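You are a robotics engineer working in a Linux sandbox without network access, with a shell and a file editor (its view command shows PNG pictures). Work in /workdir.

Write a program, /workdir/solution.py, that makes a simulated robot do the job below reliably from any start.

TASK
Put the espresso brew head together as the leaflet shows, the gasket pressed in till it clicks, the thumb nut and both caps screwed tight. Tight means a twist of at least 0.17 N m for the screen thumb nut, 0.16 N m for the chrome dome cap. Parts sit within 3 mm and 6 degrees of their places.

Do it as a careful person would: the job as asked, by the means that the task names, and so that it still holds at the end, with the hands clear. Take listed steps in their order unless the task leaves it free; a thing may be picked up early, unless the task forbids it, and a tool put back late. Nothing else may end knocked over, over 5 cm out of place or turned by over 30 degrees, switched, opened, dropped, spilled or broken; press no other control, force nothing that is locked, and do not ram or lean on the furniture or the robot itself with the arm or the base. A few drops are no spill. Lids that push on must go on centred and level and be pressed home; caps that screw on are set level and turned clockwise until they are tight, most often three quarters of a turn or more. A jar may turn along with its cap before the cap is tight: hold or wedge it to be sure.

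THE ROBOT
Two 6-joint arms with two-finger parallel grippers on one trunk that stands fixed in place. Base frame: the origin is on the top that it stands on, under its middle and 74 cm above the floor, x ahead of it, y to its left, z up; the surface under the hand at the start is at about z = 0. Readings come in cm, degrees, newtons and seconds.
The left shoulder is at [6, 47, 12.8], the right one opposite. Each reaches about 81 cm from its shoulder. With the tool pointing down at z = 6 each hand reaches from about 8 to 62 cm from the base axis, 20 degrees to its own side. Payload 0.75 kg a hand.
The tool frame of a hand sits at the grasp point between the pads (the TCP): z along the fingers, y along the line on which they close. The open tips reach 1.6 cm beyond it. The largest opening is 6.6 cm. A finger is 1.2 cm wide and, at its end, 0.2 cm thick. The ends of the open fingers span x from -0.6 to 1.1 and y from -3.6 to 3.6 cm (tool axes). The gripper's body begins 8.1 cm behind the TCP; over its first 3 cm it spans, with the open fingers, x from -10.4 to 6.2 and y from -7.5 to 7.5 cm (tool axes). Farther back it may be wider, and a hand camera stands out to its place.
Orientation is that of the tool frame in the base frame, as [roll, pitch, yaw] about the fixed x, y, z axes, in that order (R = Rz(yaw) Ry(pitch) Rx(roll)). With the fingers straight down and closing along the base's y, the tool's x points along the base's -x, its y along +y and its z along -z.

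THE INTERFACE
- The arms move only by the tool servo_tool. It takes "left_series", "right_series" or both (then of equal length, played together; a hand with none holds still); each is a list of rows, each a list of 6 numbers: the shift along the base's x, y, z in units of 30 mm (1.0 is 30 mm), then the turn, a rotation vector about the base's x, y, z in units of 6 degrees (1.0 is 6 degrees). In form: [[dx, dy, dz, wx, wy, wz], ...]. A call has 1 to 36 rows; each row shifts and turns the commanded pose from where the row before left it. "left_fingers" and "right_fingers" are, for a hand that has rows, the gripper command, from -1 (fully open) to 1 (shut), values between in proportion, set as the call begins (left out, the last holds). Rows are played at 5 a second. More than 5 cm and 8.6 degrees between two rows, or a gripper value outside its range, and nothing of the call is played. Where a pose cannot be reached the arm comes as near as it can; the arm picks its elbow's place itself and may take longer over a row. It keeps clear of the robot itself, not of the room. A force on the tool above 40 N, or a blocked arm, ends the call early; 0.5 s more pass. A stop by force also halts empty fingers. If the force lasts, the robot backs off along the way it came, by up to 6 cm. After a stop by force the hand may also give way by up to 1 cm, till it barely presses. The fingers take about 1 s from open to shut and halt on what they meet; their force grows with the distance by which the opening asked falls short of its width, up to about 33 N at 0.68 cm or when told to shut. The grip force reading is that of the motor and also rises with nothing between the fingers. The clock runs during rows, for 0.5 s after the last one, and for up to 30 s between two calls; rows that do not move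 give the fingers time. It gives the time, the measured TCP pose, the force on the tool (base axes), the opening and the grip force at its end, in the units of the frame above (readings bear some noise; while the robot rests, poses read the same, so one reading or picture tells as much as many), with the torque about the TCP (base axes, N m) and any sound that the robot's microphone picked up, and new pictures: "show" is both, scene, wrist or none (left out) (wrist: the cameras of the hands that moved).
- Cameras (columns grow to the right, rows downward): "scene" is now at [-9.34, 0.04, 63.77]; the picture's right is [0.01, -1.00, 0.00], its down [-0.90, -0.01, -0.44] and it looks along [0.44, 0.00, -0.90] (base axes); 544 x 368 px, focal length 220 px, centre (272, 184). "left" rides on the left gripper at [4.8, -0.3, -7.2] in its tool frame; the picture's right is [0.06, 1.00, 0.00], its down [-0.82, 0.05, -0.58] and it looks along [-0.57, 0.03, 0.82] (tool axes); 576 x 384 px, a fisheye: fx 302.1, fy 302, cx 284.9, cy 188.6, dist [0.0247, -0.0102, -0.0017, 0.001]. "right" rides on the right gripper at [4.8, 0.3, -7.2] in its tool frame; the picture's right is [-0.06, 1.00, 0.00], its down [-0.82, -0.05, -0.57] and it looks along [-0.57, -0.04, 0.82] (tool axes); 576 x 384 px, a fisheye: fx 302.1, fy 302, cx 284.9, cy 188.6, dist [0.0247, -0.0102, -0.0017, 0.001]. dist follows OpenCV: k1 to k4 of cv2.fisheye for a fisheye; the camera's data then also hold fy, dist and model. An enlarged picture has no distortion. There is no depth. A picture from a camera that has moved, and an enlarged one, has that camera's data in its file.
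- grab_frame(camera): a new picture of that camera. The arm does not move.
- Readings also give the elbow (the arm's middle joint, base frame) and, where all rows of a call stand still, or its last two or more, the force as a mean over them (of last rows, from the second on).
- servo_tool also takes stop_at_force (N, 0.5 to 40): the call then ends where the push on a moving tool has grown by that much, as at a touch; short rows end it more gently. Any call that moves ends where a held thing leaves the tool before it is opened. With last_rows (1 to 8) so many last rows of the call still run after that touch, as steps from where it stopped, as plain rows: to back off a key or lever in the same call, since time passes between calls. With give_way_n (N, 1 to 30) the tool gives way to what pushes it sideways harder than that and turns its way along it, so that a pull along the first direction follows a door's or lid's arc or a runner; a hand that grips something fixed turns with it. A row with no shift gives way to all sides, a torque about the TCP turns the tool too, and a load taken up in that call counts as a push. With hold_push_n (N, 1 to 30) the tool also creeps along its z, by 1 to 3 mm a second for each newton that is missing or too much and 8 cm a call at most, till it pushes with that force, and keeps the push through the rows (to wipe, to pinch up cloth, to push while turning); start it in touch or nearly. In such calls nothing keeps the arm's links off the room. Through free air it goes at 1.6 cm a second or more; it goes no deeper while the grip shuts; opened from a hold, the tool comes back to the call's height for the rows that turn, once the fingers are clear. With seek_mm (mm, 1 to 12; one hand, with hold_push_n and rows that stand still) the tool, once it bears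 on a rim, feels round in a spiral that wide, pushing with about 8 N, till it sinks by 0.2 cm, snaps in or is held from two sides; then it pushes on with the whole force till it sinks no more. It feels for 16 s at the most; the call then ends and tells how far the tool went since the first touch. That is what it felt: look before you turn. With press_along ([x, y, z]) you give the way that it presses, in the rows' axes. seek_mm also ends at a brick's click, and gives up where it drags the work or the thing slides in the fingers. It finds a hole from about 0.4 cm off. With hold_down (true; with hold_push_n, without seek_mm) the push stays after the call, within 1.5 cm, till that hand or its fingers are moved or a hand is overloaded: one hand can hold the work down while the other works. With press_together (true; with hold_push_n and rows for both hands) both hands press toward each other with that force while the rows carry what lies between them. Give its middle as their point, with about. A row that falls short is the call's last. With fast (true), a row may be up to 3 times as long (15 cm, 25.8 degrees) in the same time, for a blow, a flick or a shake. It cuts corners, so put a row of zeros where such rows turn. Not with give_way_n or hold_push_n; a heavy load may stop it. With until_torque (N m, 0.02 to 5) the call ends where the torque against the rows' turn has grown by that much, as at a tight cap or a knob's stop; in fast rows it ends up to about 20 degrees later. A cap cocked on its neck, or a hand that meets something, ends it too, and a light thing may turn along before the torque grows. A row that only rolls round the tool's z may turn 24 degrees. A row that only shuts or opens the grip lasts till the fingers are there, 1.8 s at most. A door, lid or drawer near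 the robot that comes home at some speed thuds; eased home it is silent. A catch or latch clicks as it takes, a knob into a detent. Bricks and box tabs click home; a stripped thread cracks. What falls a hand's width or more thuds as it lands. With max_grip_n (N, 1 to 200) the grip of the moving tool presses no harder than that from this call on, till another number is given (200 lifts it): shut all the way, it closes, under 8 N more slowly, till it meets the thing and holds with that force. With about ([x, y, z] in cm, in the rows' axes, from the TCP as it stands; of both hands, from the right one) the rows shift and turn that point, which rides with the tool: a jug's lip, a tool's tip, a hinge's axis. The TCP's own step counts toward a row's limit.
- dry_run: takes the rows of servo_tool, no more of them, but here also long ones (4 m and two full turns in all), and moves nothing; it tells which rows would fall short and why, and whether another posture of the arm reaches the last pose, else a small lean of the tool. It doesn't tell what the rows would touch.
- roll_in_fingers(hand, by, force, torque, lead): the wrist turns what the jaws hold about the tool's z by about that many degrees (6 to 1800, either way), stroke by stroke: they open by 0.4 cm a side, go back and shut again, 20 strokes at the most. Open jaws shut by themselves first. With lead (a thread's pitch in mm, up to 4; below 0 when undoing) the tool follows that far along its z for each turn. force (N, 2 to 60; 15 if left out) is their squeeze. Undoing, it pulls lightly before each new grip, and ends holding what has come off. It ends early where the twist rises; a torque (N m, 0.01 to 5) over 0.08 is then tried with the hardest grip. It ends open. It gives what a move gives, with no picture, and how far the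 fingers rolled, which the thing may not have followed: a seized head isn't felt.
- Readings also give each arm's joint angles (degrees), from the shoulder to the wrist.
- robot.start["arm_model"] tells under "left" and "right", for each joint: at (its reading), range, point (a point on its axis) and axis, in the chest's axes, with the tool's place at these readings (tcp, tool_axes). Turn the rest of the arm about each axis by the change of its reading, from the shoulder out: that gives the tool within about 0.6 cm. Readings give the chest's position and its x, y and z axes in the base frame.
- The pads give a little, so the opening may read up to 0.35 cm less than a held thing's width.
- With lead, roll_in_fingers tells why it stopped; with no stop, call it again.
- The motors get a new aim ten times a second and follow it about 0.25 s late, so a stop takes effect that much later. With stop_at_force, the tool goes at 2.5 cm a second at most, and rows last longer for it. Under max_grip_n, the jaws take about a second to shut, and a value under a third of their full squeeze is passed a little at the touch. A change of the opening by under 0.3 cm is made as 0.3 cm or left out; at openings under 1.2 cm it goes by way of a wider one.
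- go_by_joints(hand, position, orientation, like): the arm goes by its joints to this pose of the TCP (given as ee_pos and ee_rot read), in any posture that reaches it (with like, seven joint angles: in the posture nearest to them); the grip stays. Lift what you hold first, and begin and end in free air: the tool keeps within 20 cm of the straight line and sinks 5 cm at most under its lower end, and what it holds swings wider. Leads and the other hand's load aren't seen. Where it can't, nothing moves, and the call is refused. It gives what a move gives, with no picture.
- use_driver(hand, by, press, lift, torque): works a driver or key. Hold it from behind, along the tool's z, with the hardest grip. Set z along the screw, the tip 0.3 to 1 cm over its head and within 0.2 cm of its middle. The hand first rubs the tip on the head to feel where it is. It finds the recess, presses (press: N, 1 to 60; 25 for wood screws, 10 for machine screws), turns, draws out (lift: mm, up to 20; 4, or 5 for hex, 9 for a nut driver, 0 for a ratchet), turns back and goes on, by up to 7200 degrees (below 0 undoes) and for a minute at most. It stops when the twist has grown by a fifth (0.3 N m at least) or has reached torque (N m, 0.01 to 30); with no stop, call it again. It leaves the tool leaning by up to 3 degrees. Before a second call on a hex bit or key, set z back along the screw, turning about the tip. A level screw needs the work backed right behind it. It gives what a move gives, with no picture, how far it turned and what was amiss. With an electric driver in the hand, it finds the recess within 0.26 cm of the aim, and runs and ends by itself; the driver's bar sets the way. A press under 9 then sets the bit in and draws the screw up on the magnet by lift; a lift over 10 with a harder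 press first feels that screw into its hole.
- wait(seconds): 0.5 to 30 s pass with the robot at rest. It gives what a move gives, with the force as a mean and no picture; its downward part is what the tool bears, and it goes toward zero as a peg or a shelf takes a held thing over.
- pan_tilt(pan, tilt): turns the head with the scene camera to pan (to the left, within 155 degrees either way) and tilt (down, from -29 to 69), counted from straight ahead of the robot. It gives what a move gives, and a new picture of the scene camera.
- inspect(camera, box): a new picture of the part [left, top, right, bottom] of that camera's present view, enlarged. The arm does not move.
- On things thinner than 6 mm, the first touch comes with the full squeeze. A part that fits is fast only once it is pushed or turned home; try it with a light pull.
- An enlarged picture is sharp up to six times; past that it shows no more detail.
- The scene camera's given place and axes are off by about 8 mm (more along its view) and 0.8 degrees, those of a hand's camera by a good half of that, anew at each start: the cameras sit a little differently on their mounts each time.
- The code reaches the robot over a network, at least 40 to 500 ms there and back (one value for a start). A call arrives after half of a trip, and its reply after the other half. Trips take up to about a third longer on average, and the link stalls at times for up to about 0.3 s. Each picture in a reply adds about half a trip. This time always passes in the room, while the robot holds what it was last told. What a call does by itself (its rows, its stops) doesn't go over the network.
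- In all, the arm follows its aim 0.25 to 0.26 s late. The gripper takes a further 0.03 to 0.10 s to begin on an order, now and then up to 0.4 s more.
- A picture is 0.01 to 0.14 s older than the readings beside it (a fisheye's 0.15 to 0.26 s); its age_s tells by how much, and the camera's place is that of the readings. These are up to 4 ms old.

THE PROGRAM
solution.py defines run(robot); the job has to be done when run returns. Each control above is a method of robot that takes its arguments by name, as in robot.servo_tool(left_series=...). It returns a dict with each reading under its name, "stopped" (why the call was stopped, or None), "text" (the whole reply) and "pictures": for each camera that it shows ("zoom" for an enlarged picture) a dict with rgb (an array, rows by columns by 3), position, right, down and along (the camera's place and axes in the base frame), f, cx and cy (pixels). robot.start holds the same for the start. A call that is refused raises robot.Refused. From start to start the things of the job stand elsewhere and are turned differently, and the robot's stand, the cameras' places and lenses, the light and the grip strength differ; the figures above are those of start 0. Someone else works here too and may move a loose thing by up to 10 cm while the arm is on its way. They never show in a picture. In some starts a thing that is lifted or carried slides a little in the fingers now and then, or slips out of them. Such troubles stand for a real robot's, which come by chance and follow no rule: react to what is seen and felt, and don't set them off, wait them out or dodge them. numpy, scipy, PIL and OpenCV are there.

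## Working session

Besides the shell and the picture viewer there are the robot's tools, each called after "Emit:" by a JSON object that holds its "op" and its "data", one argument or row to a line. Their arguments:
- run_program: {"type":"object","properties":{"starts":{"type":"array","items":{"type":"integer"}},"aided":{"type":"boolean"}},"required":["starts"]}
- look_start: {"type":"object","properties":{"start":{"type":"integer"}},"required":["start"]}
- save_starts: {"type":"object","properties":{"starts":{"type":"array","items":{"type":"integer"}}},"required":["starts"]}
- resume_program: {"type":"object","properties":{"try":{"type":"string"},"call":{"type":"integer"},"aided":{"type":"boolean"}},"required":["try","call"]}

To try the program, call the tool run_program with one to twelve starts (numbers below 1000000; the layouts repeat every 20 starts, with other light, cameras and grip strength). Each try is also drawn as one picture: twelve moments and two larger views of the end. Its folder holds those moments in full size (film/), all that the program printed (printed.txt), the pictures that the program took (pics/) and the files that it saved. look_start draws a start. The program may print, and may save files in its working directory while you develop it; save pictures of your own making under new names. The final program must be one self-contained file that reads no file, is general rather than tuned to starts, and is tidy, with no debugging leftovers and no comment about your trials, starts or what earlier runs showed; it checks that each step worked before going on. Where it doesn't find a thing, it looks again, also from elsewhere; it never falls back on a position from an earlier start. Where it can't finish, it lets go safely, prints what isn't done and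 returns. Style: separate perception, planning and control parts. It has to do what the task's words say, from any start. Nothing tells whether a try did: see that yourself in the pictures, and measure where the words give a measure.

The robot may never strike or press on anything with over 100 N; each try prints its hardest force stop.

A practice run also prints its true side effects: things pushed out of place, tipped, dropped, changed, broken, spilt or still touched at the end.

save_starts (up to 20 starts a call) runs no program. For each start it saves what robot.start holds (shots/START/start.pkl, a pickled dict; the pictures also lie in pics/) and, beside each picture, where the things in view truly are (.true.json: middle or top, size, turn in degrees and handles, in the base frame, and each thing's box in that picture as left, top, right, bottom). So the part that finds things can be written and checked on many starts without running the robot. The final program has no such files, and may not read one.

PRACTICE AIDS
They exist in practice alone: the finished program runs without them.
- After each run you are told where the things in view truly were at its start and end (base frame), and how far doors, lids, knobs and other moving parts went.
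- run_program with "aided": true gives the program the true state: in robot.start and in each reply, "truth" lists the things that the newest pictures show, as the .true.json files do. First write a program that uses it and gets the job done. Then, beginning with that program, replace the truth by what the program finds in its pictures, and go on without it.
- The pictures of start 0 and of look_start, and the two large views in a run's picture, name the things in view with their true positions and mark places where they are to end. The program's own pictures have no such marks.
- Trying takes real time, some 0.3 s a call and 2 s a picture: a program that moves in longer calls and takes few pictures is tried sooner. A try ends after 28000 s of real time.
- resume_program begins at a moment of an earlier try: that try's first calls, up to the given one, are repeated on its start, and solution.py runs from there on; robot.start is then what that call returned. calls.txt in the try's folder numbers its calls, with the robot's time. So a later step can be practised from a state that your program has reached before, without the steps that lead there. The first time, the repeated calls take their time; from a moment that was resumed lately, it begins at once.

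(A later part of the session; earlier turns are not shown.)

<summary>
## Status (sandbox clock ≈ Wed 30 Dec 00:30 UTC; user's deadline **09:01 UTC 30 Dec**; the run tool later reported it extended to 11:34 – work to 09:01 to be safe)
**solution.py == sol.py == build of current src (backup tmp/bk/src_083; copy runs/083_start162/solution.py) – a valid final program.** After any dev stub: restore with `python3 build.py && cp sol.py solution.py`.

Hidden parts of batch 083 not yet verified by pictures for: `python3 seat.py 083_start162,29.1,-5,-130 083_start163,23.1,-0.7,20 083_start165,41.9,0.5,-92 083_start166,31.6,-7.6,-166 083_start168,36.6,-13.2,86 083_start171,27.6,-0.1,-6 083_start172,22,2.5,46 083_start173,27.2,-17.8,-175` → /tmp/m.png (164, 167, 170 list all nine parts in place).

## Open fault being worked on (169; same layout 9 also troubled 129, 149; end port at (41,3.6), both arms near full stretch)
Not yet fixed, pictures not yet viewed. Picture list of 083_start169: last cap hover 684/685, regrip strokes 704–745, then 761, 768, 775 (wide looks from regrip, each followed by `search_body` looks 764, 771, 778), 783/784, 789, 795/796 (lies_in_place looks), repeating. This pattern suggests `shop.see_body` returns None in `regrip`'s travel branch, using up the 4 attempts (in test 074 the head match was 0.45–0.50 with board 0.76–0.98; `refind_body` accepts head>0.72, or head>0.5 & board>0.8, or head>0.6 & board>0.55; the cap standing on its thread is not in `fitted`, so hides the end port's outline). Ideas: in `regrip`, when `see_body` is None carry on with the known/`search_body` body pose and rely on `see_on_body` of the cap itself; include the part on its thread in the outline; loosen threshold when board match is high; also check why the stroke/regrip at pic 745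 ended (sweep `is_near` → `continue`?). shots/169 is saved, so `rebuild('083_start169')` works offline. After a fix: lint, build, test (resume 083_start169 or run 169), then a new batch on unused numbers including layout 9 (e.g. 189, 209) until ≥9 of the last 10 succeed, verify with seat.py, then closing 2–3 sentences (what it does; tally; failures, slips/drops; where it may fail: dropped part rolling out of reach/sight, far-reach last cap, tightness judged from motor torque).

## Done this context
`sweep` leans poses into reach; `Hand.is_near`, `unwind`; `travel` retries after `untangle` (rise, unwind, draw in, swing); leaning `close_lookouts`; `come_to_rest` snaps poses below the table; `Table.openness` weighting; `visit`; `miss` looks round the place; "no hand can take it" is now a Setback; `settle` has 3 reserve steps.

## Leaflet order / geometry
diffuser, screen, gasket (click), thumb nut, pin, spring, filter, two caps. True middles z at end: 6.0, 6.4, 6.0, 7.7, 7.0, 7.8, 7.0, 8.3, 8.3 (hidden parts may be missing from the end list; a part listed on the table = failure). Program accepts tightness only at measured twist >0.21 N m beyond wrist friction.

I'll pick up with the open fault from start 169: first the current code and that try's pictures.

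```bash
cd /workdir && wc -l src/*.py && cat src/j_job.py
```

```text
   105 src/a_geometry.py
   125 src/b_things.py
   292 src/c_edges.py
   301 src/d_find.py
   227 src/e_astray.py
    94 src/f_arm.py
   461 src/g_plan.py
   278 src/h_control.py
   381 src/i_workshop.py
   451 src/j_job.py
  2715 total


# ======================================================================================
# The job
# ======================================================================================

LIGHT_GRIP, HARDEST_GRIP, HARDEST_PRESS = 4, 200, 36    # N
# Torques in N m beyond the wrist's friction: the aim, what is accepted, and where a stroke ends.
FIRM, TIGHT, SNUG = 0.25, 0.21, 0.12
# Where a part is aimed in one attempt after another: cm ahead and aside of where its place is seen.
AIMS = ((-0.04, 0), (-0.15, 0), (0.07, 0), (-0.04, 0.12), (-0.04, -0.12), (-0.04, 0))
RING_TWISTS = (0, 60, -60, 30)      # of the hand over the gasket, tried in turn


class Assembler:
    def __init__(self, shop):
        self.shop = shop
        self.tried = {model: [] for model in shop.models}   # the tool's poses in the grips so far
        self.blocked = []   # the grips on stray parts in which the fingers met something else
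        self.lifts = 0      # of the gasket out of its seat

    def do(self, step):
        """Carries out one step of the leaflet and checks it."""
        shop, setbacks = self.shop, []
        while len(setbacks) < 20 and all(setbacks.count(each) < 9 for each in setbacks):
            try:
                self.empty_hands()
                body = shop.body if self.lies_in_place(step) else self.insert(self.fetch(step), step)
                # Till it has been seen in its seat, the part counts as astray near there.
                shop.astray[step.kind] = body @ pose(step.foot(step.let_go))
                if step.pitch:
                    self.screw(shop.at_work, step, body)
                shop.at_work.let_go()
                if step.pressed:
                    self.press(shop.at_work, step)
                self.check_seat(step)
                shop.book(step)
                return
            except Setback as setback:
                self.note(setback)
                setbacks.append(str(setback))
        raise Trouble("too many attempts failed")

    def redo(self, step):
        """Checks an earlier step anew, and carries it out again if its part has left its seat."""
        self.shop.unbook(step)
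        self.do(step)

    def note(self, setback):
        print(f"Setback: {setback}.")
        if isinstance(setback, Lost):
            self.shop.astray[setback.kind] = setback.frame

    def fetch(self, step):
        """Gets the step's part into a hand that can fit it, by way of the table if need be."""
        shop = self.shop
        for _ in range(3):
            if step.kind in shop.astray:
                self.retrieve(step)
                if step.pressed:    # it may have dragged along the part that it goes round
                    self.redo(STEPS[STEPS.index(step) - 1])
            if not shop.places(step.kind):
                shop.search(step.kind, (shop.at_work or shop.hands[0]).tool[:3, 3])
            grips = best_first(plan_step(shop.models, shop.room(place), step, place)
                               for place in shop.places(step.kind))
            grip = next(filter(self.is_promising, grips), None)
            if grip is None:
                raise shop.miss(step.kind, shop.places(step.kind)[0])
            hand = shop.hand_of(grip.model)
            self.take(hand, grip)
            if grip.fitter is None:
                return hand
            self.hand_over(hand, grip.fitter, step)
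        raise Setback("no hand could take it as needed")

    def is_promising(self, grip):
        """Whether the robot lets an arm take this grip, and one like it has not failed twice."""
        tried, tool = self.tried[grip.model], grip.tool()
        steps = [step_between(other, tool) for other in tried]
        if sum(norm(step[:3]) < 1.5 and norm(step[3:]) < 10 for step in steps) > 1:
            return False
        possible = self.shop.can_work_at(self.shop.hand_of(grip.model), tool)
        tried += [] if possible else [tool, tool]
        return possible

    def take(self, hand, grip):
        shop, kind = self.shop, grip.kind
        self.tried[grip.model].append(grip.tool())
        above = raised(grip.tool(), 6.5 - kind.shape.height + kind.depth)
        shop.travel(hand, leaned_into_reach(hand.model, above))
        hand.set_gap(opening_for(kind))
        shop.look_at_table(hand)
        place = min(shop.places(kind), key=lambda each: norm(each - grip.place), default=None)
        if place is None or norm(place - grip.place) > 2.0:
            raise shop.miss(kind, grip.place)
        place = shop.see_part(hand, kind, place, 1.0)
        hand.approach(raised(grip.tool(place), kind.depth + 0.6), 0.2, 0.4)
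        place = shop.see_part(hand, kind, place, 0.4)
        hand.settle(grip.tool(place), 0.1, 0.12)
        hand.set_gap(0, kind.force)
        if not hand.holds(kind):
            hand.set_gap(opening_for(kind))
            hand.rise(4)
            raise shop.miss(kind, place)
        shop.table.clear(place, kind.shape.radius)
        hand.load = Load(kind, inv(hand.tool) @ pose(place, turn(UP * grip.yaw)), hand.gap)
        shop.see_load(hand, fresh=True)

    def find_room(self, model, kind, rest, suits=lambda frame: True, others=()):
        """A free place and facing to put a part down at; suits judges the pose of its rest there."""
        shop, room = self.shop, self.shop.room()
        hand = shop.hand_of(model)
        for place in free_places(room, {model, *others}, flat(hand.tool[:3, 3]))[:40:2]:
            for _, yaw in plan_on_table(model, room, kind, place, rest):
                if suits(pose(place, turn(UP * yaw))) and shop.can_work_at(hand, holding(rest, place, yaw)):
                    return place, yaw
        return None

    def put_down(self, hand, room):
        """Puts the load down at a place and facing that find_room gave."""
        shop, load = self.shop, hand.load
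        if room is None:
            raise Trouble(f"there is no free place for the {load.kind.name}")
        place, yaw = room
        shop.travel(hand, leaned_into_reach(hand.model, holding(load.rest, place + UP * 3, yaw)))
        shop.see_load(hand)
        hand.approach(holding(load.rest, place + UP * 0.8, yaw), 0.3, 0.3)
        if hand.lower(holding(load.rest, place - UP * 0.6, yaw), 3.0) > 1.2:
            shop.table.bare &= norm(Room.CELLS - place, axis=-1) > 2
            raise Setback(f"the {load.kind.name} did not get down to the table")
        if load.kind in shop.astray:
            shop.astray[load.kind] = hand.tool @ load.pose
        else:
            shop.table.add_part(load.kind, (hand.tool @ load.pose)[:3, 3])
        hand.let_go(back=2.0 * (load.posture != UPRIGHT))

    def hand_over(self, hand, fitter, step):
        """Stands the load where another grip, by the fitter's arm, can take it for the step."""
        kind, room = hand.load.kind, self.shop.room()
        leans = fitting_leans(fitter, room, step)
        takes = cache(lambda *place: any(plan_grips(fitter, room, kind, np.array(place), leans)))
        self.put_down(hand, self.find_room(hand.model, kind, hand.load.rest,
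                                           lambda rest: takes(*rest[:3, 3]), [fitter]))

    def empty_hands(self):
        for hand in self.shop.hands * 3:
            if hand.load is not None:
                try:
                    self.put_down(hand, self.find_room(hand.model, hand.load.kind, hand.load.rest))
                except Setback as setback:
                    self.note(setback)

    def retrieve(self, step):
        """Finds a part that has gone astray and stands it upright on the table."""
        shop, kind = self.shop, step.kind
        for _ in range(8):
            frame = shop.track_down(kind)
            if kind.reversible and posture_of(frame) == UPSIDE_DOWN:
                frame = turned_over(kind.shape, frame)
            middle = middle_of(kind.shape, frame)
            shop.table.forget(middle)
            if self.stands_ready(kind, frame):
                shop.table.add_part(kind, frame[:3, 3])
                del shop.astray[kind]
                return
            rescue, room = self.choose_rescue(kind, frame)
            if rescue is not None:
                hand = shop.hand_of(rescue.model)
                self.grab(hand, rescue)
                self.put_down(hand, room)
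            elif step.pressed and norm(flat(middle - carry(shop.body, step.site))) < 1:
                self.lift_out(shop.at_work, step)
            else:
                shop.missed.append(middle)
                raise Setback(f"the {kind.name} lies where no hand can take it")
        raise Trouble(f"the {kind.name} could not be stood upright")

    def choose_rescue(self, kind, frame):
        """The best grip on a part that has gone astray, and where to put it down; or two Nones."""
        def cost(rescue):
            return rescue.cost + 30 * sum(same_footing(rescue.tool(), other) for other in self.blocked)

        rescues = plan_rescues(self.shop.models, self.shop.room(closely=True), kind, frame)
        for rescue in filter(self.is_promising, sorted(rescues, key=cost)):
            room = self.room_after(rescue)
            if room is not None:
                return rescue, room
        return None, None

    def stands_ready(self, kind, frame):
        """Whether a part stands upright on the table, where a hand can take it in the usual way."""
        place, room, leans = frame[:3, 3], self.shop.room(), dict.fromkeys(LEANS, 0)
        return (angle_between(frame[:3, 2], UP) < 1 and abs(place[2]) < 0.1
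                and any(any(plan_grips(model, room, kind, place, leans)) for model in self.shop.models))

    def room_after(self, rescue):
        """Where to put a rescued part down so that it is upright, or the next grip gets it nearer."""
        shop, room = self.shop, self.shop.room()
        rest = resting(rescue.kind.shape, rescue.held, rescue.posture)

        def gets_on(frame):
            if rescue.posture == UPRIGHT:
                return True
            part = frame @ inv(rest) @ rescue.held
            sequels = plan_rescues(shop.models, room, rescue.kind, part, rescue.posture - 1)
            return len(list(islice(sequels, 3))) > 2

        return self.find_room(rescue.model, rescue.kind, rest, gets_on)

    def grab(self, hand, rescue):
        """Takes a part that has gone astray."""
        shop, kind, frame = self.shop, rescue.kind, rescue.frame
        self.tried[rescue.model].append(rescue.tool())
        shop.travel(hand, raised(rescue.tool(back=2), 3))
        hand.set_gap(rescue.width + RESCUE_PLAY)
        frame = shop.see_stray(hand, kind, frame, 1.0)
        hand.approach(rescue.tool(frame, back=2), 0.2, 0.3)
        frame = shop.see_stray(hand, kind, frame, 0.4)
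        try:
            hand.settle(rescue.tool(frame), 0.12, 0.2)
        except Setback:
            self.blocked.append(rescue.tool(frame))
            hand.rise(4)
            raise
        hand.set_gap(0, kind.force)
        if not max(0.2, rescue.width - 0.6) < hand.gap < rescue.width + 0.45:
            shop.missed.append(middle_of(kind.shape, frame))
            hand.let_go()
            raise Setback(f"the fingers did not find the {kind.name}")
        hand.load = Load(kind, inv(hand.tool) @ frame, hand.gap, rescue.posture)

    def hover(self, hand, step):
        """Brings the load over its place. Gives the body as seen from there, and the facing."""
        shop, blind = self.shop, []
        for _ in range(6):
            yaws = [yaw for _, yaw in plan_on_body(hand.model, shop.room(), step, hand.load.pose)
                    if all(abs(wrap(yaw - other)) > 35 for other in blind)]
            if not yaws:
                break
            foot = carry(shop.body, step.foot(max(step.entry + 2.3, 10.6)))
            shop.travel(hand, leaned_into_reach(hand.model, holding(hand.load.pose, foot, yaws[0])))
            shop.see_load(hand)
            if step.kind in shop.astray:
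                raise Setback(f"the {step.kind.name} has moved in the fingers")
            body = shop.see_body(hand)
            if body is None:
                blind.append(yaws[0])
                if len(blind) == 2:
                    shop.search_body(hand)
            elif norm(flat(carry(body, step.site) - foot)) < 1.5:
                return body, yaws[0]
        raise Setback("the hand found no good place over the brew head")

    def insert(self, hand, step):
        """Lowers the load into its place. Gives the body's pose."""
        deep_enough = step.let_go + 0.25 if step.pitch else max(step.let_go + 0.25, step.entry - 0.8)
        end = step.let_go - 0.4 if step.pitch else step.let_go
        axis = hand.load.pose[:3, 2]
        for attempt, (ahead, aside) in enumerate(AIMS):
            body, yaw = self.hover(hand, step)
            if attempt and angle_between(axis, hand.load.pose[:3, 2]) > 8:
                raise Setback(f"the {step.kind.name} has turned in the fingers")
            shift = turn(UP * yaw) @ [ahead, aside, 0]
            start, goal = (holding(hand.load.pose, carry(body, step.foot(z)) + shift, yaw, body[:3, 2])
                           for z in (step.entry + 0.6, end))
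            hand.approach(start, 0.07, 0.25)
            hand.lower(goal)
            if step.close_fit and end - hand.miss(goal)[2] > deep_enough:
                hand.seek()
            if end - hand.miss(goal)[2] < deep_enough:
                return body
            hand.rise(2)
            if step.close_fit:
                break
        raise Setback("it would not go in")

    def lies_in_place(self, step):
        """Whether the step's part, gone astray, proves to be where the fingers would have left it."""
        shop = self.shop
        top = carry(shop.body, step.foot(step.seat + step.kind.shape.height))
        if step.kind not in shop.astray or norm(flat(shop.astray[step.kind][:3, 3] - top)) > 4:
            return False
        return sum(shop.see_in_place(hand, step, step.let_go) for hand in shop.circle(top)) > 1

    def check_seat(self, step):
        shop = self.shop
        top = carry(shop.body, step.foot(step.seat + step.kind.shape.height))
        lookers = chain([shop.at_work], shop.circle(top))
        if not any(shop.see_in_place(hand, step, step.seat) for hand in lookers):
            raise Setback(f"the {step.kind.name} does not sit in its place")

    def press(self, hand, step):
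        """Presses a ring home with both fingertips, till it clicks."""
        shop, link = self.shop, self.shop.link
        on_wall, in_vain = 2 * abs(step.kind.axis[1]) - 0.16, 0
        for twist in RING_TWISTS:
            goal = None if link.heard_click or in_vain > 1 else self.over_ring(hand, step, twist, on_wall)
            if goal is None:
                continue
            if hand.lower(raised(goal, -0.5)) < 0.5 + 0.25:
                for _ in range(25):
                    if link.heard_click or hand.push > HARDEST_PRESS or hand.step_down(goal, 0.3)["stopped"]:
                        break
                in_vain += 1
            hand.follow([raised(goal, 3)], pace=1.0)
        if not link.heard_click:
            if in_vain > 1:     # it takes one way up only
                shop.astray[step.kind] = turned_over(step.kind.shape, shop.astray[step.kind])
                self.lift_out(hand, step)
            raise Setback(f"the {step.kind.name} did not click")

    def over_ring(self, hand, step, twist, gap):
        """Opens the fingers just over a ring in its seat. Gives the pose level with its top, or None."""
        shop, top = self.shop, step.foot(step.seat + step.kind.shape.height)
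        tool = plan_press(hand.model, shop.room(), carry(shop.body, top), twist)
        if tool is None:
            return None
        shop.travel(hand, leaned_into_reach(hand.model, raised(tool, 4)))
        hand.set_gap(gap)
        body = shop.see_body(hand)
        if body is None:
            return None
        goal = pose(carry(body, top) - carry(tool, TIPS)) @ tool
        hand.approach(raised(goal, 0.9), 0.07, 0.25)
        return goal

    def lift_out(self, hand, step):
        """Lifts a ring out of its seat and hangs it on the stud, where it can be taken by its wall.

        In its seat it offers only its outside to the fingers, and so it can be held only round the stud.
        """
        shop, shape = self.shop, step.kind.shape
        if self.lifts == 5:
            raise Trouble("it does not click into its seat")
        self.lifts += 1
        for twist in RING_TWISTS:
            goal = self.over_ring(hand, step, twist, OPEN)
            if goal is not None:
                hand.lower(raised(goal, -0.9), 3.0)
                hand.set_gap(0, LIGHT_GRIP)
                hand.ease_up(raised(goal, 1.1))
                aside = pose(1.6 * flat(goal[:3, 0])) @ raised(goal, 1.1)
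                hand.nudge(hand.miss(aside) * [1, 1, 0, 0, 0, 0], pace=0.5, rest=2)
                hand.let_go()
                hanging = pose(carry(aside, TIPS) - UP * shape.height)
                shop.astray[step.kind] = same_way_up(shape, hanging, shop.astray[step.kind])
                return

    def screw(self, hand, step, body):
        """Screws down a part that stands on its thread, stroke by stroke, till it is tight."""
        if hand.load is None:
            hand, body, held = self.regrip(None, step, body, step.let_go, 0)
        else:
            held, hand.load = hand.load.pose, None
            hand.set_gap(0, HARDEST_GRIP)
        needed = 360 * (step.let_go - step.seat) / step.pitch
        turned, running, snug, slips, slipped = 0.0, [0.04], False, 0, False
        while turned < 1.5 * needed + 360 and slips < 8:
            angle = free_turn(hand.model, self.shop.room(), hand.tool, held)
            if angle < 30 or slipped:
                body = pose(flat((hand.tool @ held)[:3, 3] - carry(body, step.site))) @ body
                height = max(step.let_go - step.pitch * turned / 360, step.seat)
                hand.let_go(step.kind.depth + 1.0)
                hand, body, held = self.regrip(hand, step, body, height, 12 * (slips % 3))
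                turned, slipped = turned + 5, False
            elif not snug:
                options = {} if turned else {"hold_push_n": 3}
                turned_now, snug = hand.stroke(held, angle, SNUG, **options)
                turned += max(turned_now, 20)
                if not snug:
                    running.append(hand.twist)
            else:
                friction = max(np.median(running), 0.02)
                torque = hand.tighten(held, angle, FIRM + friction) - friction
                if torque > TIGHT:
                    return
                snug = slipped = torque > 0.08
                slips += slipped
        hand.let_go()
        raise Setback(f"the {step.kind.name} does not get tight")

    def regrip(self, hand, step, body, height, shift):
        """Grips a threaded part on its axis, with the handier arm, ready for a long stroke.

        hand is the one that is open just above the part, if there is one.
        """
        shop, kind = self.shop, step.kind
        for attempt in range(4):
            foot = carry(body, step.foot(height))
            plans = {each: plan_stroke(each.model, shop.room(), kind, foot) for each in shop.hands}
            best = min(plans, key=lambda each: plans[each][0] + 1.5 * (each is not hand))
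            _, held, yaw = plans[best]
            if held is None:
                raise Trouble("there is no room to turn it")
            yaw -= shift + 25 * attempt
            if best is hand and not attempt:
                above = holding(held, foot + UP * (kind.depth + 1.0), yaw)
                way = sweep(hand.model, hand.tool, above)
                hand.follow(way, rest=2)
                if not hand.is_near(way[-1]):
                    continue
            else:
                hand = best
                shop.travel(hand, leaned_into_reach(hand.model, holding(held, foot + UP * 4.5, yaw)))
                hand.set_gap(opening_for(kind))
                body = shop.see_body(hand)
                if body is None:
                    shop.search_body(hand)
                    body = shop.body
                    continue
                hand.approach(holding(held, carry(body, step.foot(height + kind.depth + 1.0)), yaw), 0.3, 0.4)
            part = shop.see_on_body(hand, kind, body, step.foot(height))
            if part is not None:
                hand.approach(holding(held, part[:3, 3], yaw, body[:3, 2]), 0.1, 0.2)
                hand.set_gap(0, HARDEST_GRIP)
                if hand.holds(kind):
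                    return hand, body, held
                hand.set_gap(opening_for(kind))
                hand.rise(3)
        raise Setback(f"the {kind.name} could not be gripped on its thread")

    def finish(self):
        """Sets down what is held and takes the hands away."""
        shop = self.shop
        for action in (self.empty_hands, self.open_hand, shop.park, shop.park):
            try:
                action()
            except (Trouble, Setback, shop.link.robot.Refused) as trouble:
                print(f"While clearing up: {trouble}.")

    def open_hand(self):
        hand = self.shop.at_work
        if hand is not None and hand.load is None and hand.read("gripper_force") > 3:
            hand.let_go()


def run(robot):
    shop = Workshop(robot)
    assembler = Assembler(shop)
    done = 0
    try:
        shop.survey()
        for step in STEPS:
            assembler.do(step)
            done += 1
    except (Trouble, Setback, robot.Refused) as trouble:
        print(f"Stopped at '{STEPS[done].text}': {trouble}.")
        print("Not done:", "; ".join(step.text for step in STEPS[done:]))
    else:
        print("The brew head is put together.")
    assembler.finish()
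```

```bash
cd /workdir && cat src/i_workshop.py
```

```text
# ======================================================================================
# The workshop: what is known of it, and the trips and looks that keep that up to date
# ======================================================================================

# Places and facings of the left hand, mirrored for the right one.
SURVEY = (((30, 38, 34), -90), ((20, 20, 33), -150), ((32, 17, 31), -90), ((40, 24, 32), -30))
PARK = (26, 46, 28)
# Where a camera looks at the body from: back toward its shoulder, aside, height, and its roll.
BODY_VIEWS = ((5, 0, 33, 0), (14, 12, 30, 35), (14, -12, 34, -35), (21, 0, 38, 0))
# Where on the brew head the middle of a fallen part may come to lie, in patches for one look each.
PERCHES = (box_corners((-7.2, -3.8), (-1.7, 1.7), (6.8,)),
           np.array([(-0.6, 0, 6.8), (2.2, 0, 8.0)]),
           np.array([(5.1, 0, 7.0), (8.0, 0, 8.0), (10.5, 0, 7.0)]))
PLAUSIBLE, CONVINCING = 1.1, 1.3    # scores of a part that was found any way up


def for_side(side, position, yaw=0.0):
    """A fingers-down pose that is given for the left hand."""
    sign = np.sign(SHOULDERS[side][1])
    return pose(np.multiply(position, [1, sign, 1]), fingers_down(yaw * sign))


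class Workshop:
    def __init__(self, robot):
        self.link = Link(robot)
        self.hands = [Hand(self.link, side) for side in SHOULDERS]
        self.models = [hand.model for hand in self.hands]
        self.at_work = None     # the hand that is out of its parking place
        self.table = Table()
        self.body = None
        self.sightings = []
        self.loose = [step.kind for step in STEPS]
        self.fitted = []        # (place on the body, shape)
        self.astray = {}        # kind: the pose in which such a part was last known
        self.missed = []        # the places where a part was sought in vain

    def hand_of(self, model):
        return self.hands[self.models.index(model)]

    def room(self, apart_from=None, closely=False):
        return Room(self.table, self.body, self.fitted, apart_from, closely)

    def places(self, kind):
        """Where the loose parts of a kind are thought to stand."""
        return [place for each, place in zip(self.loose, self.table.assign(self.loose))
                if each is kind and place is not None]

    def way_to(self, hand, goal, beyond=()):
        """Poses up to the travelling height, round to above a goal and down to it; or None.

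        The arm has to be free to go on from there through the poses beyond.
        """
        if self.at_work is not hand:
            self.park()
        here = hand.model.true_pose(hand.command)
        up, over = (leaned_into_reach(hand.model, raised(tool, max(0, TRAVEL_HEIGHT - tool[2, 3])))
                    for tool in (here, goal))
        for route in routes(hand.model, self.room(), up, over):
            if hand.would_clear([up, *route, goal, *beyond]):
                return [up, *route, goal]
        return None

    def can_work_at(self, hand, tool):
        """Whether a hand gets to a pose, with some room to move there."""
        around = [pose(0.6 * towards(yaw) - 0.3 * UP) @ tool for yaw in (0, 90, 180, 270)]
        return self.way_to(hand, tool, around) is not None

    def travel(self, hand, goal):
        for _ in range(2):
            shift = step_between(hand.tool, goal)
            near = self.at_work is hand and norm(shift[:2]) < 1.0 and norm(shift[3:]) < 20
            way = [goal] if near else self.way_to(hand, goal)
            if way is not None:
                self.at_work = hand
                hand.follow(way, rest=2)
                if hand.is_near(goal):
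                    return
            self.untangle(hand)
        raise Setback("the arm did not get there")

    def untangle(self, hand):
        """Frees an arm that has run into the ends of its joints."""
        if hand.tool[2, 3] < TRAVEL_HEIGHT - 1:
            hand.rise(TRAVEL_HEIGHT - hand.tool[2, 3])
        hand.unwind()
        goal = for_side(hand.side, PARK)
        if self.way_to(hand, goal) is None:
            drawn_in = stance_of(hand.side, hand.tool)
            drawn_in[[0, 2]] = min(drawn_in[0], 38), PARK[2]
            hand.follow(sweep(hand.model, hand.tool, pose_of(hand.side, drawn_in)))
            if hand.tool[2, 3] > TRAVEL_HEIGHT - 3:
                hand.swing_to(goal)

    def park(self):
        if self.at_work is not None:
            self.travel(self.at_work, for_side(self.at_work.side, PARK))
        self.at_work = None

    def survey(self):
        """Looks over the table with both hands, calibrates the arms and finds the things."""
        for hand in self.hands:
            x, y, _ = hand.tool[:3, 3]
            hand.follow(sweep(hand.model, hand.tool, pose((min(x, 33), y, 31), fingers_down(0))), rest=0)
            self.at_work = hand
            self.park()
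        looks = []
        for hand in self.hands:
            own = []
            for position, yaw in SURVEY:
                with suppress(Setback):
                    self.travel(hand, for_side(hand.side, position, yaw))
                    own.append((hand.look(masked=False), hand.reading))
            tips = [find_tips(view, hand.model.given_mount, hand.gap) for view, _ in own]
            tips = [point for point in tips if point is not None]
            if not tips:
                raise Trouble("the fingers could not be seen")
            hand.model.tips_seen = np.median(tips, axis=0)
            own = [(hand.without_fingers(view), reading) for view, reading in own]
            self.calibrate(hand, own)
            looks += [(hand.model, *look) for look in own]
        for model, view, reading in looks:
            self.table.add_look(view, model.camera(reading), self.body)

    def view_body(self, hand, body, behind, aside, height, roll):
        """Goes to one of the viewpoints round the body. Gives the point that it looks at."""
        middle = carry(body, UP * 2.5)
        back = unit(flat(SHOULDERS[hand.side] - middle))
        for extra in range(0, 30, 2):
            eye = flat(middle) + (behind + extra) * back + aside * np.cross(UP, back) + height * UP
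            eye[0] = max(eye[0], 16)
            goal = viewpoint(hand.model, eye, middle, roll)
            if overreach(hand.model, goal) < -1:
                break
        with suppress(Setback):     # a look from near there will do
            self.travel(hand, goal)
        return middle

    def calibrate(self, hand, looks):
        """Views the body from several sides, which shows the arm's errors."""
        rough = self.body
        if rough is None:
            _, rough = max((spot_board(view, hand.model.camera(reading)) for view, reading in looks),
                           key=lambda found: found[0])
        missed = []
        for viewing in BODY_VIEWS:
            middle = self.view_body(hand, rough if self.body is None else self.body, *viewing)
            view = hand.look(middle, 16 if self.seen_by(hand) else 19)
            if not self.sight_body(hand, view, hand.reading):
                missed.append((view, hand.reading))
        if not self.seen_by(hand):
            raise Trouble("the brew head could not be found")
        for view, reading in missed + looks:
            self.sight_body(hand, view, reading)

    def seen_by(self, hand):
        return any(sighting.model is hand.model for sighting in self.sightings)

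    def sight_body(self, hand, view, reading):
        camera = hand.model.camera(reading)
        fit = None
        if self.seen_by(hand):
            guess = inv(camera) @ self.body
            ends = carry(guess, box_corners((-8, 8), (0,), (6,)))
            if guess[2, 3] < 5 or not view.shows(view.pixels(ends)).all():
                return False
            fit = refind_body(view, guess)
        fit = fit or find_body(view, camera)
        if fit is None:
            return False
        self.sightings.append(Sighting(hand.model, reading, fit))
        self.body = calibrate(self.models, self.sightings,
                              camera @ fit.frame if self.body is None else self.body)
        return True

    def look_at_table(self, hand):
        self.table.add_look(hand.look(), hand.camera, self.body)

    def visit(self, hand, tool):
        """Takes an open hand to a viewpoint, if it can get there."""
        with suppress(Setback):
            if self.can_work_at(hand, tool):
                self.travel(hand, tool)
                hand.set_gap(OPEN)
                return True
        return False

    def tour(self, near, whole_table):
        """Takes hands to look round a place, or over the whole table. Yields each as it gets there."""
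        hands = sorted(self.hands, key=lambda hand: norm(SHOULDERS[hand.side] - near))
        lookouts = [(hands[0], tool) for tool in lookouts_round(hands[0].model, self.room(), near)]
        if whole_table:
            lookouts = [(hand, for_side(hand.side, *place)) for hand in hands for place in SURVEY]
        return (hand for hand, tool in lookouts if self.visit(hand, tool))

    def search(self, kind, near):
        """Looks for a standing part of this kind. If there is none, it has gone astray."""
        for whole_table in (False, True):
            for hand in self.tour(near, whole_table):
                self.look_at_table(hand)
                if self.places(kind):
                    return
        raise Lost(kind, pose(near))

    def miss(self, kind, place):
        """Looks round a place where a part was not found, and gives the setback.

        The second time, the part has gone astray.
        """
        again = any(norm(flat(place - other)) < 2.5 for other in self.missed)
        self.table.forget(place, [kind])
        self.missed.append(place)
        if again:
            return Lost(kind, pose(place))
        for hand in self.tour(place, whole_table=False):
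            self.look_at_table(hand)
        return Setback(f"the {kind.name} is not where it was seen")

    def suspects(self, kind, near, whole_table):
        """Looks for a part that has gone astray. Gives the likeliest places of its middle."""
        others = list(self.loose)
        others.remove(kind)
        known = [place for place in self.table.assign(others) if place is not None]
        seen = []
        for hand in self.tour(near, whole_table):
            view, camera = hand.look(), hand.camera
            hide_brew_head(view, inv(camera) @ self.body, self.fitted)
            seen += suspects_in(view, camera, kind, self.body)
        count, least = (8, 0.004) if whole_table else (3, 0.04)
        rated = []
        for point, likeness in gather(seen):
            newness = (0.7 if floor_under(point, self.body)
                       else 0.1 * self.table.openness(point) + self.table.bareness(point, 1.6))
            taken = any(norm(flat(point - place)) < 2.0 for place in known)
            nearness = np.exp(-norm(flat(point - near)) / 25)
            rated.append((likeness * newness * nearness * (2.5 * least if taken else 1), point))
        rated.sort(key=lambda each: -each[0])
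        return np.reshape([point for rating, point in rated[:count] if rating > least], (-1, 3))

    def circle(self, point):
        """Takes a hand to look closely at a point from several sides. Yields it at each."""
        room, count = self.room(), 0
        for hand in sorted(self.hands, key=lambda hand: abs(norm(flat(point - SHOULDERS[hand.side])) - 36)):
            for tool in close_lookouts(hand.model, room, point):
                if count < 3 and self.visit(hand, tool):
                    count += 1
                    yield hand
            if count > 1:
                break

    def examine(self, kind, points):
        """The score and the pose of a part near one of these neighbouring points, from close looks."""
        middle = points.mean(0)
        radius = 4.8 + norm(points - middle, axis=1).max()
        looks = [(hand.look(middle, radius), hand.camera) for hand in self.circle(middle)]
        found = [find_any_way_up(looks, kind, point, self.astray[kind][:3, 2]) for point in points if looks]
        found = [(score, frame) for score, frame in found if self.has_room(kind, frame)]
        return max(found, key=lambda each: each[0], default=(0.0, None))

    def has_room(self, kind, frame):
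        """Whether a stray part can be in this pose. The brew head's own edges may look like one."""
        step = STEPS[len(self.fitted)]
        middle = carry(inv(self.body), middle_of(kind.shape, frame))
        if norm(flat(middle - step.site)) < 1.5:
            return middle[2] > step.seat + kind.shape.height / 2 - 0.5
        bore = 2.3 if kind is GASKET else 0.0
        return not any(radius > max(bore, norm(flat(middle - place))) and 3.5 < middle[2] < top + 0.15
                       for place, radius, top in body_posts(self.fitted))

    def hiding_places(self, kind):
        """Where a part that has gone astray may be: near by, on the brew head or anywhere else."""
        near = middle_of(kind.shape, self.astray[kind])
        yield from self.suspects(kind, near, whole_table=False)[:, None]
        perches = [carry(self.body, patch) for patch in PERCHES]
        perches.sort(key=lambda patch: norm(patch.mean(0) - near))
        yield from (patch for patch in perches if norm(flat(patch.mean(0) - near)) < 15)
        yield from self.suspects(kind, near, whole_table=True)[:, None]

    def track_down(self, kind):
        """The pose of a part that has gone astray."""
        examined, best = [], (PLAUSIBLE, None)
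        for points in self.hiding_places(kind):
            middle = points.mean(0)
            failures = sum(norm(flat(middle - place)) < 2.0 for place in self.missed)
            if failures < 4 and all(norm(middle - other) > 1.5 for other in examined):
                examined.append(middle)
                best = max(best, self.examine(kind, points), key=lambda found: found[0])
                if best[0] > CONVINCING:
                    break
        if best[1] is None:
            raise Trouble(f"the {kind.name} could not be found")
        frame = same_way_up(kind.shape, best[1], self.astray[kind]) if kind is GASKET else best[1]
        return come_to_rest(kind, frame, self.body)

    def see_part(self, hand, kind, place, reach):
        """Where a part near this place on the table stands, from a close look."""
        shape = kind.shape
        view = hand.look(place + UP * shape.height / 2, shape.radius + shape.height / 4 + reach + 0.4)
        frame = fit_standing(view, inv(hand.camera) @ pose(flat(place)), shape, reach)
        if frame is None:
            raise self.miss(kind, place)
        return (hand.camera @ frame)[:3, 3]

    def see_stray(self, hand, kind, frame, reach):
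        """The pose of a part that lies about as given, from a close look."""
        shape = kind.shape
        view = hand.look(middle_of(shape, frame), np.hypot(shape.radius, shape.height / 2) + reach + 0.5)
        finder = Finder([(view, hand.camera)], shape, frame, reach, [0.0])
        _, rough = finder.rough([frame[:3, 2]])[0]
        return finder.fine(rough, [0.3, 0.3, 0.3, 1, 1, 0.01])[1]

    def see_load(self, hand, fresh=False):
        """Finds out how a part sits in the fingers: fresh from the table, or after it may have slid.

        If it has moved too far to be made out, it counts as astray.
        """
        kind, held = hand.load.kind, hand.load.pose
        shape = kind.shape
        view = hand.look(middle_of(shape, hand.tool @ held), shape.radius + shape.height / 3 + 0.8)
        mount = hand.model.mount()
        fit = fit_load(view, mount, kind, held, fresh)
        if fit.matches[0] > 0.3:
            hand.load.pose = mount @ fit.frame
        elif not fresh:
            self.astray[kind] = hand.tool @ held

    def see_body(self, hand):
        """The body's pose as this hand's camera sees it from here, or None."""
        view, camera = hand.look(), hand.camera
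        if hand.load is not None:
            hand.without_load(view)
        fit = refind_body(view, inv(camera) @ self.body, self.fitted, (1, 1, 0.3, 0.7, 0.7, 2))
        if fit is None:
            return None
        self.body = standing(camera @ fit.frame)
        return camera @ fit.frame

    def search_body(self, hand):
        for viewing in BODY_VIEWS:
            view = hand.look(self.view_body(hand, self.body, *viewing), 22)
            if hand.load is not None:
                hand.without_load(view)
            fit = (refind_body(view, inv(hand.camera) @ self.body, self.fitted)
                   or find_body(view, hand.camera, self.fitted))
            if fit is not None:
                self.body = standing(hand.camera @ fit.frame)
                return
        raise Trouble("the brew head could not be found again")

    def see_on_body(self, hand, kind, body, foot, least=0.4):
        """The pose of a part that should stand at foot on the body; None if it matches less there."""
        shape = kind.shape
        guess = body @ pose(foot)
        view = hand.look(carry(guess, UP * shape.height * 0.7), shape.radius + shape.height / 4 + 1.0)
        others = [(place - foot, other) for place, other in (*BODY, *self.fitted)]
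        fit = fit_part(view, inv(hand.camera) @ guess, shape, 0.5, [0.15, 0.15, 0.3, 1, 1, 0.01], others)
        there = fit.matches[0] > least and (not shape.wire or shows_steel_coil(view, fit.frame, shape))
        return hand.camera @ fit.frame if there else None

    def see_in_place(self, hand, step, highest):
        """Whether a hand sees the step's part in its place, its foot between its seat and this height."""
        body = self.see_body(hand)
        foot = step.foot((step.seat + highest) / 2)
        part = None if body is None else self.see_on_body(hand, step.kind, body, foot, 0.5)
        if part is None:
            return False
        off = carry(inv(body), part[:3, 3]) - foot
        doubt = 0.7 if step.kind.shape.wire else 0.35
        return norm(off[:2]) < 0.45 and abs(off[2]) < doubt + (highest - step.seat) / 2

    def book(self, step):
        """Notes that a step is done."""
        self.loose.remove(step.kind)
        self.astray.pop(step.kind, None)
        self.fitted.append((step.foot(step.seat), step.kind.shape))

    def unbook(self, step):
        """Notes that the last step that was done is in doubt."""
        self.loose.append(step.kind)
        self.astray[step.kind] = self.body @ pose(self.fitted.pop()[0])
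```

```bash
cd /workdir && cat src/d_find.py
```

```text
# ======================================================================================
# Perception: finding the fingers, the body and the parts
# ======================================================================================


def find_tips(view, mount, gap):
    """The point between the open fingers' tips in the camera's axes, or None."""
    outline = finger_outline(gap)
    fit = fit_outlines(view, inv(mount), lambda eye, reach: [(outline, blackness if reach > 3 else None)],
                       (45, 25, 12, 6, 3, 2), [0.5] * 6)
    return carry(fit.frame, UP * TIP_Z) if fit.matches[0] > 0.8 else None


def seen_from_above(view, camera, height, xs, ys, layer):
    """A layer of the picture mapped on a level plane, and where the picture shows that plane."""
    points = carry(inv(camera), np.stack(np.broadcast_arrays(xs[None], ys[:, None], height), -1))
    pixels = view.pixels(points)
    return view.sample(pixels, layer), view.shows(pixels) & (points[..., 2] > 1)


def spot_board(view, camera):
    """The best match of a wooden rectangle on the teal table: its score and its pose."""
    cell = 0.75
    xs, ys = np.arange(-15, 75, cell), np.arange(-55, 55, cell)
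    red, green, blue = np.moveaxis(np.log(view.image + 10), -1, 0)
    wood = (red - green > 0.12) & (green - blue > 0.2) & (green > np.log(55))
    teal = red - green < -0.08
    layers, shown = seen_from_above(view, camera, BOARD[2], xs, ys,
                                    np.dstack([wood, teal]).astype(np.float32))
    wood, teal = np.moveaxis(layers * shown[..., None], -1, 0)
    grid = np.stack(np.meshgrid(*[np.arange(-24, 25) * cell] * 2), -1)
    best = (0.0, np.eye(4))
    for yaw in range(0, 180, 10):
        outside = (np.abs(grid @ turn(UP * yaw)[:2, :2]) - BOARD[:2]).max(-1)
        board, border = ((band / band.sum()).astype(np.float32) for band in
                         ((-4 < outside) & (outside < -0.5), (1 < outside) & (outside < 4)))
        score = (np.clip(cv2.filter2D(wood - teal, -1, board), 0, 1)
                 * np.clip(cv2.filter2D(teal - wood, -1, border), 0, 1))
        row, column = np.unravel_index(score.argmax(), score.shape)
        if score.max() > best[0]:
            best = (score.max(), pose((xs[column], ys[row], 0), turn(UP * yaw)))
    return best


def fit_body(view, guess, spread, reaches, fitted=(), start=None):
    """Fits the board's edges and, in the narrower searches, the brew head's."""
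    def outlines(eye, reach):
        found = [(board_outline(eye), woodiness if reach > 3 else None)]
        return found + [(body_outline(eye, fitted), None)] if reach <= 6 else found

    return fit_outlines(view, guess, outlines, reaches, spread, start)


def refind_body(view, guess, fitted=(), spread=(2, 2, 2, 3, 3, 3)):
    """Fits the body from a guess that is a few cm off at most. Gives None if it does not fit."""
    board = fit_body(view, guess, spread, (30, 15, 8)).frame
    slid, _ = slide_into_place(view, board, body_outline(inv(board)[:3, 3], fitted), 1.5)
    fit = max((fit_body(view, guess, spread, (6, 6, 4, 3, 2, 1.5, 1.5), fitted, start)
               for start in (guess, board, slid)), key=lambda each: sum(each.matches))
    (board, head), counts = fit.matches, fit.counts
    good = head > 0.72 or (head > 0.5 and board > 0.8) or (head > 0.6 and (board > 0.55 or counts[0] < 30))
    return fit if good and counts[1] > 100 else None


def find_body(view, camera, fitted=()):
    """Finds and fits the body anywhere in a picture, or gives None."""
    score, rough = spot_board(view, camera)
    if score < 0.15:
        return None
    board = fit_body(view, inv(camera) @ rough, [4, 4, 4, 6, 6, 10], (60, 40, 25, 15)).frame
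    return refind_body(view, board, fitted) or refind_body(view, board @ pivot(UP, UP * 180), fitted)


def fit_part(view, guess, shape, reach, spread, others=()):
    """Fits a round part that is up to reach cm from the guess, across the line of sight.

    others are the round things that may hide some of it, placed from its foot.
    """
    def outlines(eye, _):
        return [(unhidden(round_outline(shape, eye), eye, others), None)]

    start, _ = slide_into_place(view, guess, outlines(inv(guess)[:3, 3], 0)[0][0], reach)
    size = view.focal / guess[2, 3]
    reaches = [max(1.5, size * cm) for cm in (0.12, 0.08, 0.05, 0.035, 0.035)]
    return fit_outlines(view, guess, outlines, reaches, spread, start)


def fit_standing(view, guess, shape, reach):
    """Fits a part that stands about as guessed, its height in some doubt. Gives its pose, or None."""
    spread = [1, 1, 0.02 if shape.wire else 0.1, 0.4, 0.4, 0.01]
    fits = {z: fit_part(view, guess @ pose(UP * z), shape, reach, spread)
            for z in ((0,) if shape.wire else (0, -0.25, 0.25, -0.6, 0.6))}
    scores = {z: fit.matches[0] - 0.25 * (abs(z) > 0.3) for z, fit in fits.items()}
    best = max(scores, key=scores.get)
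    return fits[best].frame if scores[best] > 0.4 else None


def fit_load(view, mount, kind, held, fresh):
    """Fits a part in the fingers, from its last known pose in the tool's axes.

    Fresh from the table, its height is known. Later it may have slid along the fingers.
    """
    shape = kind.shape
    if fresh:       # the fingers have centred it
        held = pose((0, kind.axis[1] - carry(held, UP * shape.height)[1], 0)) @ held
    if shape.wire:
        spread = [0.2, 0.01, 0.01, 0.3, 0.5, 0.01] if fresh else [0.04, 0.01, 0.4, 0.3, 0.5, 0.01]
    else:
        spread = [0.2, 0.1, 0.1, 2, 2, 0.01] if fresh else [0.15, 0.1, 0.3, 2, 4, 0.01]
    fit = fit_part(view, inv(mount) @ held, shape, 0.4, spread)
    if not fresh and fit.matches[0] < 0.6:
        slid = [fit_part(view, inv(mount) @ held @ pose(UP * z), shape, 0.5, spread)
                for z in (-0.8, -0.4, 0.4)]
        best = max(slid, key=lambda each: each.matches[0])
        fit = best if best.matches[0] > fit.matches[0] + 0.15 else fit
    return fit


def shows_steel_coil(view, frame, shape):
    """Whether a coil's top turn is grey: the edges of the brass round it match its own too well."""
    radius, _, top = shape.drums[0]
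    turn_points = round_edge(radius - shape.wire, top - shape.wire)[:, 0]
    red, _, blue = np.log(view.sample(view.pixels(carry(frame, turn_points))) + 12).T
    return np.percentile(red - blue, 25) < 0.5


def tints(view):
    """Each pixel's colour (red and blue against green) less the table's there; and bare table."""
    logs = np.log(cv2.GaussianBlur(view.image, (0, 0), 0.8) + 12)
    tint = logs[..., [0, 2]] - logs[..., [1]]
    teal = (tint[..., 0] < -0.1) & (np.abs(tint[..., 1] + 0.07) < 0.2) & (view.image[..., 1] > 35)

    def spread(layer):
        small = cv2.resize(layer.astype(np.float32), (48, 48), interpolation=cv2.INTER_AREA)
        return cv2.resize(cv2.GaussianBlur(small, (0, 0), 2.5), teal.shape[::-1])

    usual = np.median(tint[teal], axis=0) if teal.any() else np.array([-0.25, -0.07])
    table = (spread(tint * teal[..., None]) + 1e-3 * usual) / (spread(teal) + 1e-3)[..., None]
    return tint - table, (norm(tint - table, axis=-1) < 0.11) & (table[..., 0] < -0.1)


def stands_out(tint, bare):
    """The pixels that show neither the table nor wood."""
    hue = np.degrees(np.arctan2(tint[..., 1], tint[..., 0]))
    return (~bare & ((hue < -42) | (hue > -9))).astype(np.uint8)


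def colour_of(tint):
    """Names the colour of a set of pixels."""
    red, blue = np.median(tint[norm(tint, axis=1) >= np.median(norm(tint, axis=1))], axis=0)
    if blue > 0.2 and red < 0.15:
        return "blue"
    if red > 0.85 and blue > -0.2:
        return "red"
    # Chrome gets redder, but hardly yellower, from what it mirrors.
    return "brass" if blue < -0.13 - 0.6 * max(red - 0.3, 0) else "steel"


def overlap(a, b):
    return cv2.intersectConvexConvex(a, b)[0]


@dataclass
class Spot:
    """Something that may be a part of this kind, standing at this place on the table."""
    kind: Kind
    place: np.ndarray
    score: float
    sharpness: float    # pixels per cm


def blobs_in(view, mask, tint):
    """The connected patches of a mask, as (convex outline, colour)."""
    mask = cv2.morphologyEx(mask.astype(np.uint8), cv2.MORPH_OPEN, np.ones((3, 3))) * view.free
    contours, links = cv2.findContours(mask, cv2.RETR_CCOMP, cv2.CHAIN_APPROX_SIMPLE)
    for contour, link in zip(contours, links[0] if contours else ()):
        hull = cv2.convexHull(contour)
        if link[3] < 0 and cv2.contourArea(hull) >= 25:
            inside = cv2.fillConvexPoly(np.zeros_like(mask), hull, 1) & mask
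            yield hull.astype(np.float32), colour_of(tint[inside > 0])


def centre_of(hull):
    moments = cv2.moments(hull)
    return np.array([moments["m10"], moments["m01"]]) / moments["m00"]


def blobs_on_table(view, tint, bare):
    """What stands apart on the table, and what stands on it before something wooden."""
    blobs = list(blobs_in(view, ~bare, tint))
    for hull, colour in blobs_in(view, stands_out(tint, bare), tint):
        around = centre_of(hull) + 1.4 * (hull[:, 0] - centre_of(hull))
        alone = any(cv2.contourArea(other) < 6 * overlap(other, hull) for other, _ in blobs)
        if not alone and view.sample(around, bare.astype(np.float32)).mean() > 0.3:
            blobs.append((hull, colour))
    return blobs


def spot_parts(view, camera, tint, bare):
    """For each blob on the table, its likeness to each kind of its colour."""
    spots = []
    for hull, colour in blobs_on_table(view, tint, bare):
        ray = camera[:3, :3] @ unit(view.rays(centre_of(hull)))
        for kind in (kind for kind in KINDS if kind.colour == colour and ray[2] < -0.5):
            radius, _, top = kind.shape.drums[-1]
            frame = inv(camera) @ pose(flat(camera[:3, 3] + ray * (0.8 * top - camera[2, 3]) / ray[2]))
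            size = cv2.contourArea(hull) / (np.pi * (radius * view.focal / frame[2, 3]) ** 2)
            if 0.25 < size < 9 and view.shows(silhouette(view, frame, [(radius, top)])[:, 0]).mean() > 0.8:
                spots.append(liken(view, camera, frame, kind, hull))
    return spots


def liken(view, camera, frame, kind, blob):
    """Lays a kind's outline on a blob: its top must be filled, and nothing stand out beyond it."""
    radius, _, top = kind.shape.drums[-1]
    if kind.shape.wire:     # its edges are too faint from afar
        shift = centre_of(blob) - centre_of(silhouette(view, frame, kind.shape.drums))
        frame, edges = pose((*shift * frame[2, 3] / view.focal, 0)) @ frame, 0.65
    else:
        frame, edges = slide_into_place(view, frame, round_outline(kind.shape, inv(frame)[:3, 3]), 0.8)
    face, whole = silhouette(view, frame, [(radius, top)]), silhouette(view, frame, kind.shape.drums)
    score = overlap(face, blob) / cv2.contourArea(face) * overlap(whole, blob) / cv2.contourArea(blob)
    centre = carry(camera @ frame, UP * top)
    ray = centre - camera[:3, 3]
    return Spot(kind, flat(centre + ray * (top - centre[2]) / ray[2]),
                score * max(edges, 0), view.focal / frame[2, 3])


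class Table:
    """What the looks so far have shown of the table: where it is bare, and where parts stand."""

    XS, YS = np.arange(-25.0, 85.0), np.arange(-75.0, 76.0)

    def __init__(self):
        self.bare = np.zeros((len(self.YS), len(self.XS)), bool)
        self.spots = []

    def add_look(self, view, camera, body):
        tint, bare = tints(view)
        layer = bare.astype(np.float32)
        seen, shown = seen_from_above(view, camera, 0.0, self.XS, self.YS, layer)
        self.bare |= shown & (seen > 0.9)
        self.spots = [spot for spot in self.spots if not self._gone(spot, view, camera, layer)]
        self.spots += [spot for spot in spot_parts(view, camera, tint, bare)
                       if (np.abs(carry(inv(body), spot.place)) > BOARD).any()]

    @staticmethod
    def _gone(spot, view, camera, bare):
        around = np.concatenate([round_edge(r, spot.kind.shape.height)[:, 0] for r in (0.4, 1.0, 2.4)])
        points = carry(inv(camera), spot.place + around)
        pixels = view.pixels(points)
        sharp = view.focal / max(points[:, 2].max(), 1.0) > 0.7 * spot.sharpness
        return sharp and view.shows(pixels).all() and view.sample(pixels, bare).mean() > 0.99

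    def forget(self, place, kinds=KINDS):
        self.spots = [spot for spot in self.spots
                      if spot.kind not in kinds or norm(flat(spot.place - place)) > 2.5]

    def add_part(self, kind, place):
        self.spots.append(Spot(kind, flat(place), 1.0, 25.0))

    def clear(self, place, radius):
        """Notes that a part has been taken from this place."""
        self.forget(place)
        self.bare |= np.hypot(self.XS - place[0], self.YS[:, None] - place[1]) < radius + 1

    def bareness(self, place, radius):
        """How much of the table round a place has been seen bare."""
        near = np.hypot(self.XS - place[0], self.YS[:, None] - place[1]) < radius
        return self.bare[near].sum() / max(near.sum(), 1)

    def openness(self, place):
        """1 for a place out on the table, less toward its edges and 0 off it."""
        return min(1.0, self.bareness(place, 5) / 0.6) ** 2

    def clusters(self):
        """The spots, grouped by place, each group with its sharpest first."""
        groups = []
        for spot in sorted(self.spots, key=lambda spot: -spot.sharpness * spot.score):
            near = [group for group in groups if norm(group[0].place - spot.place) < 2.5]
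            if near:
                near[0].append(spot)
            else:
                groups.append([spot])
        return groups

    def assign(self, kinds):
        """The likeliest place for each of these parts, or None where there is none."""
        groups = self.clusters()
        support = np.zeros((len(kinds), len(groups) + len(kinds)))
        for column, group in enumerate(groups):
            weight = self.openness(group[0].place)
            for row, kind in enumerate(kinds):
                support[row, column] = weight * sum(spot.score ** 3 * spot.sharpness
                                                    for spot in group if spot.kind == kind)
        _, columns = linear_sum_assignment(np.sqrt(support), maximize=True)
        return [next(spot.place for spot in groups[column] if spot.kind == kind)
                if support[row, column] > 0.3 else None
                for row, (kind, column) in enumerate(zip(kinds, columns))]
```

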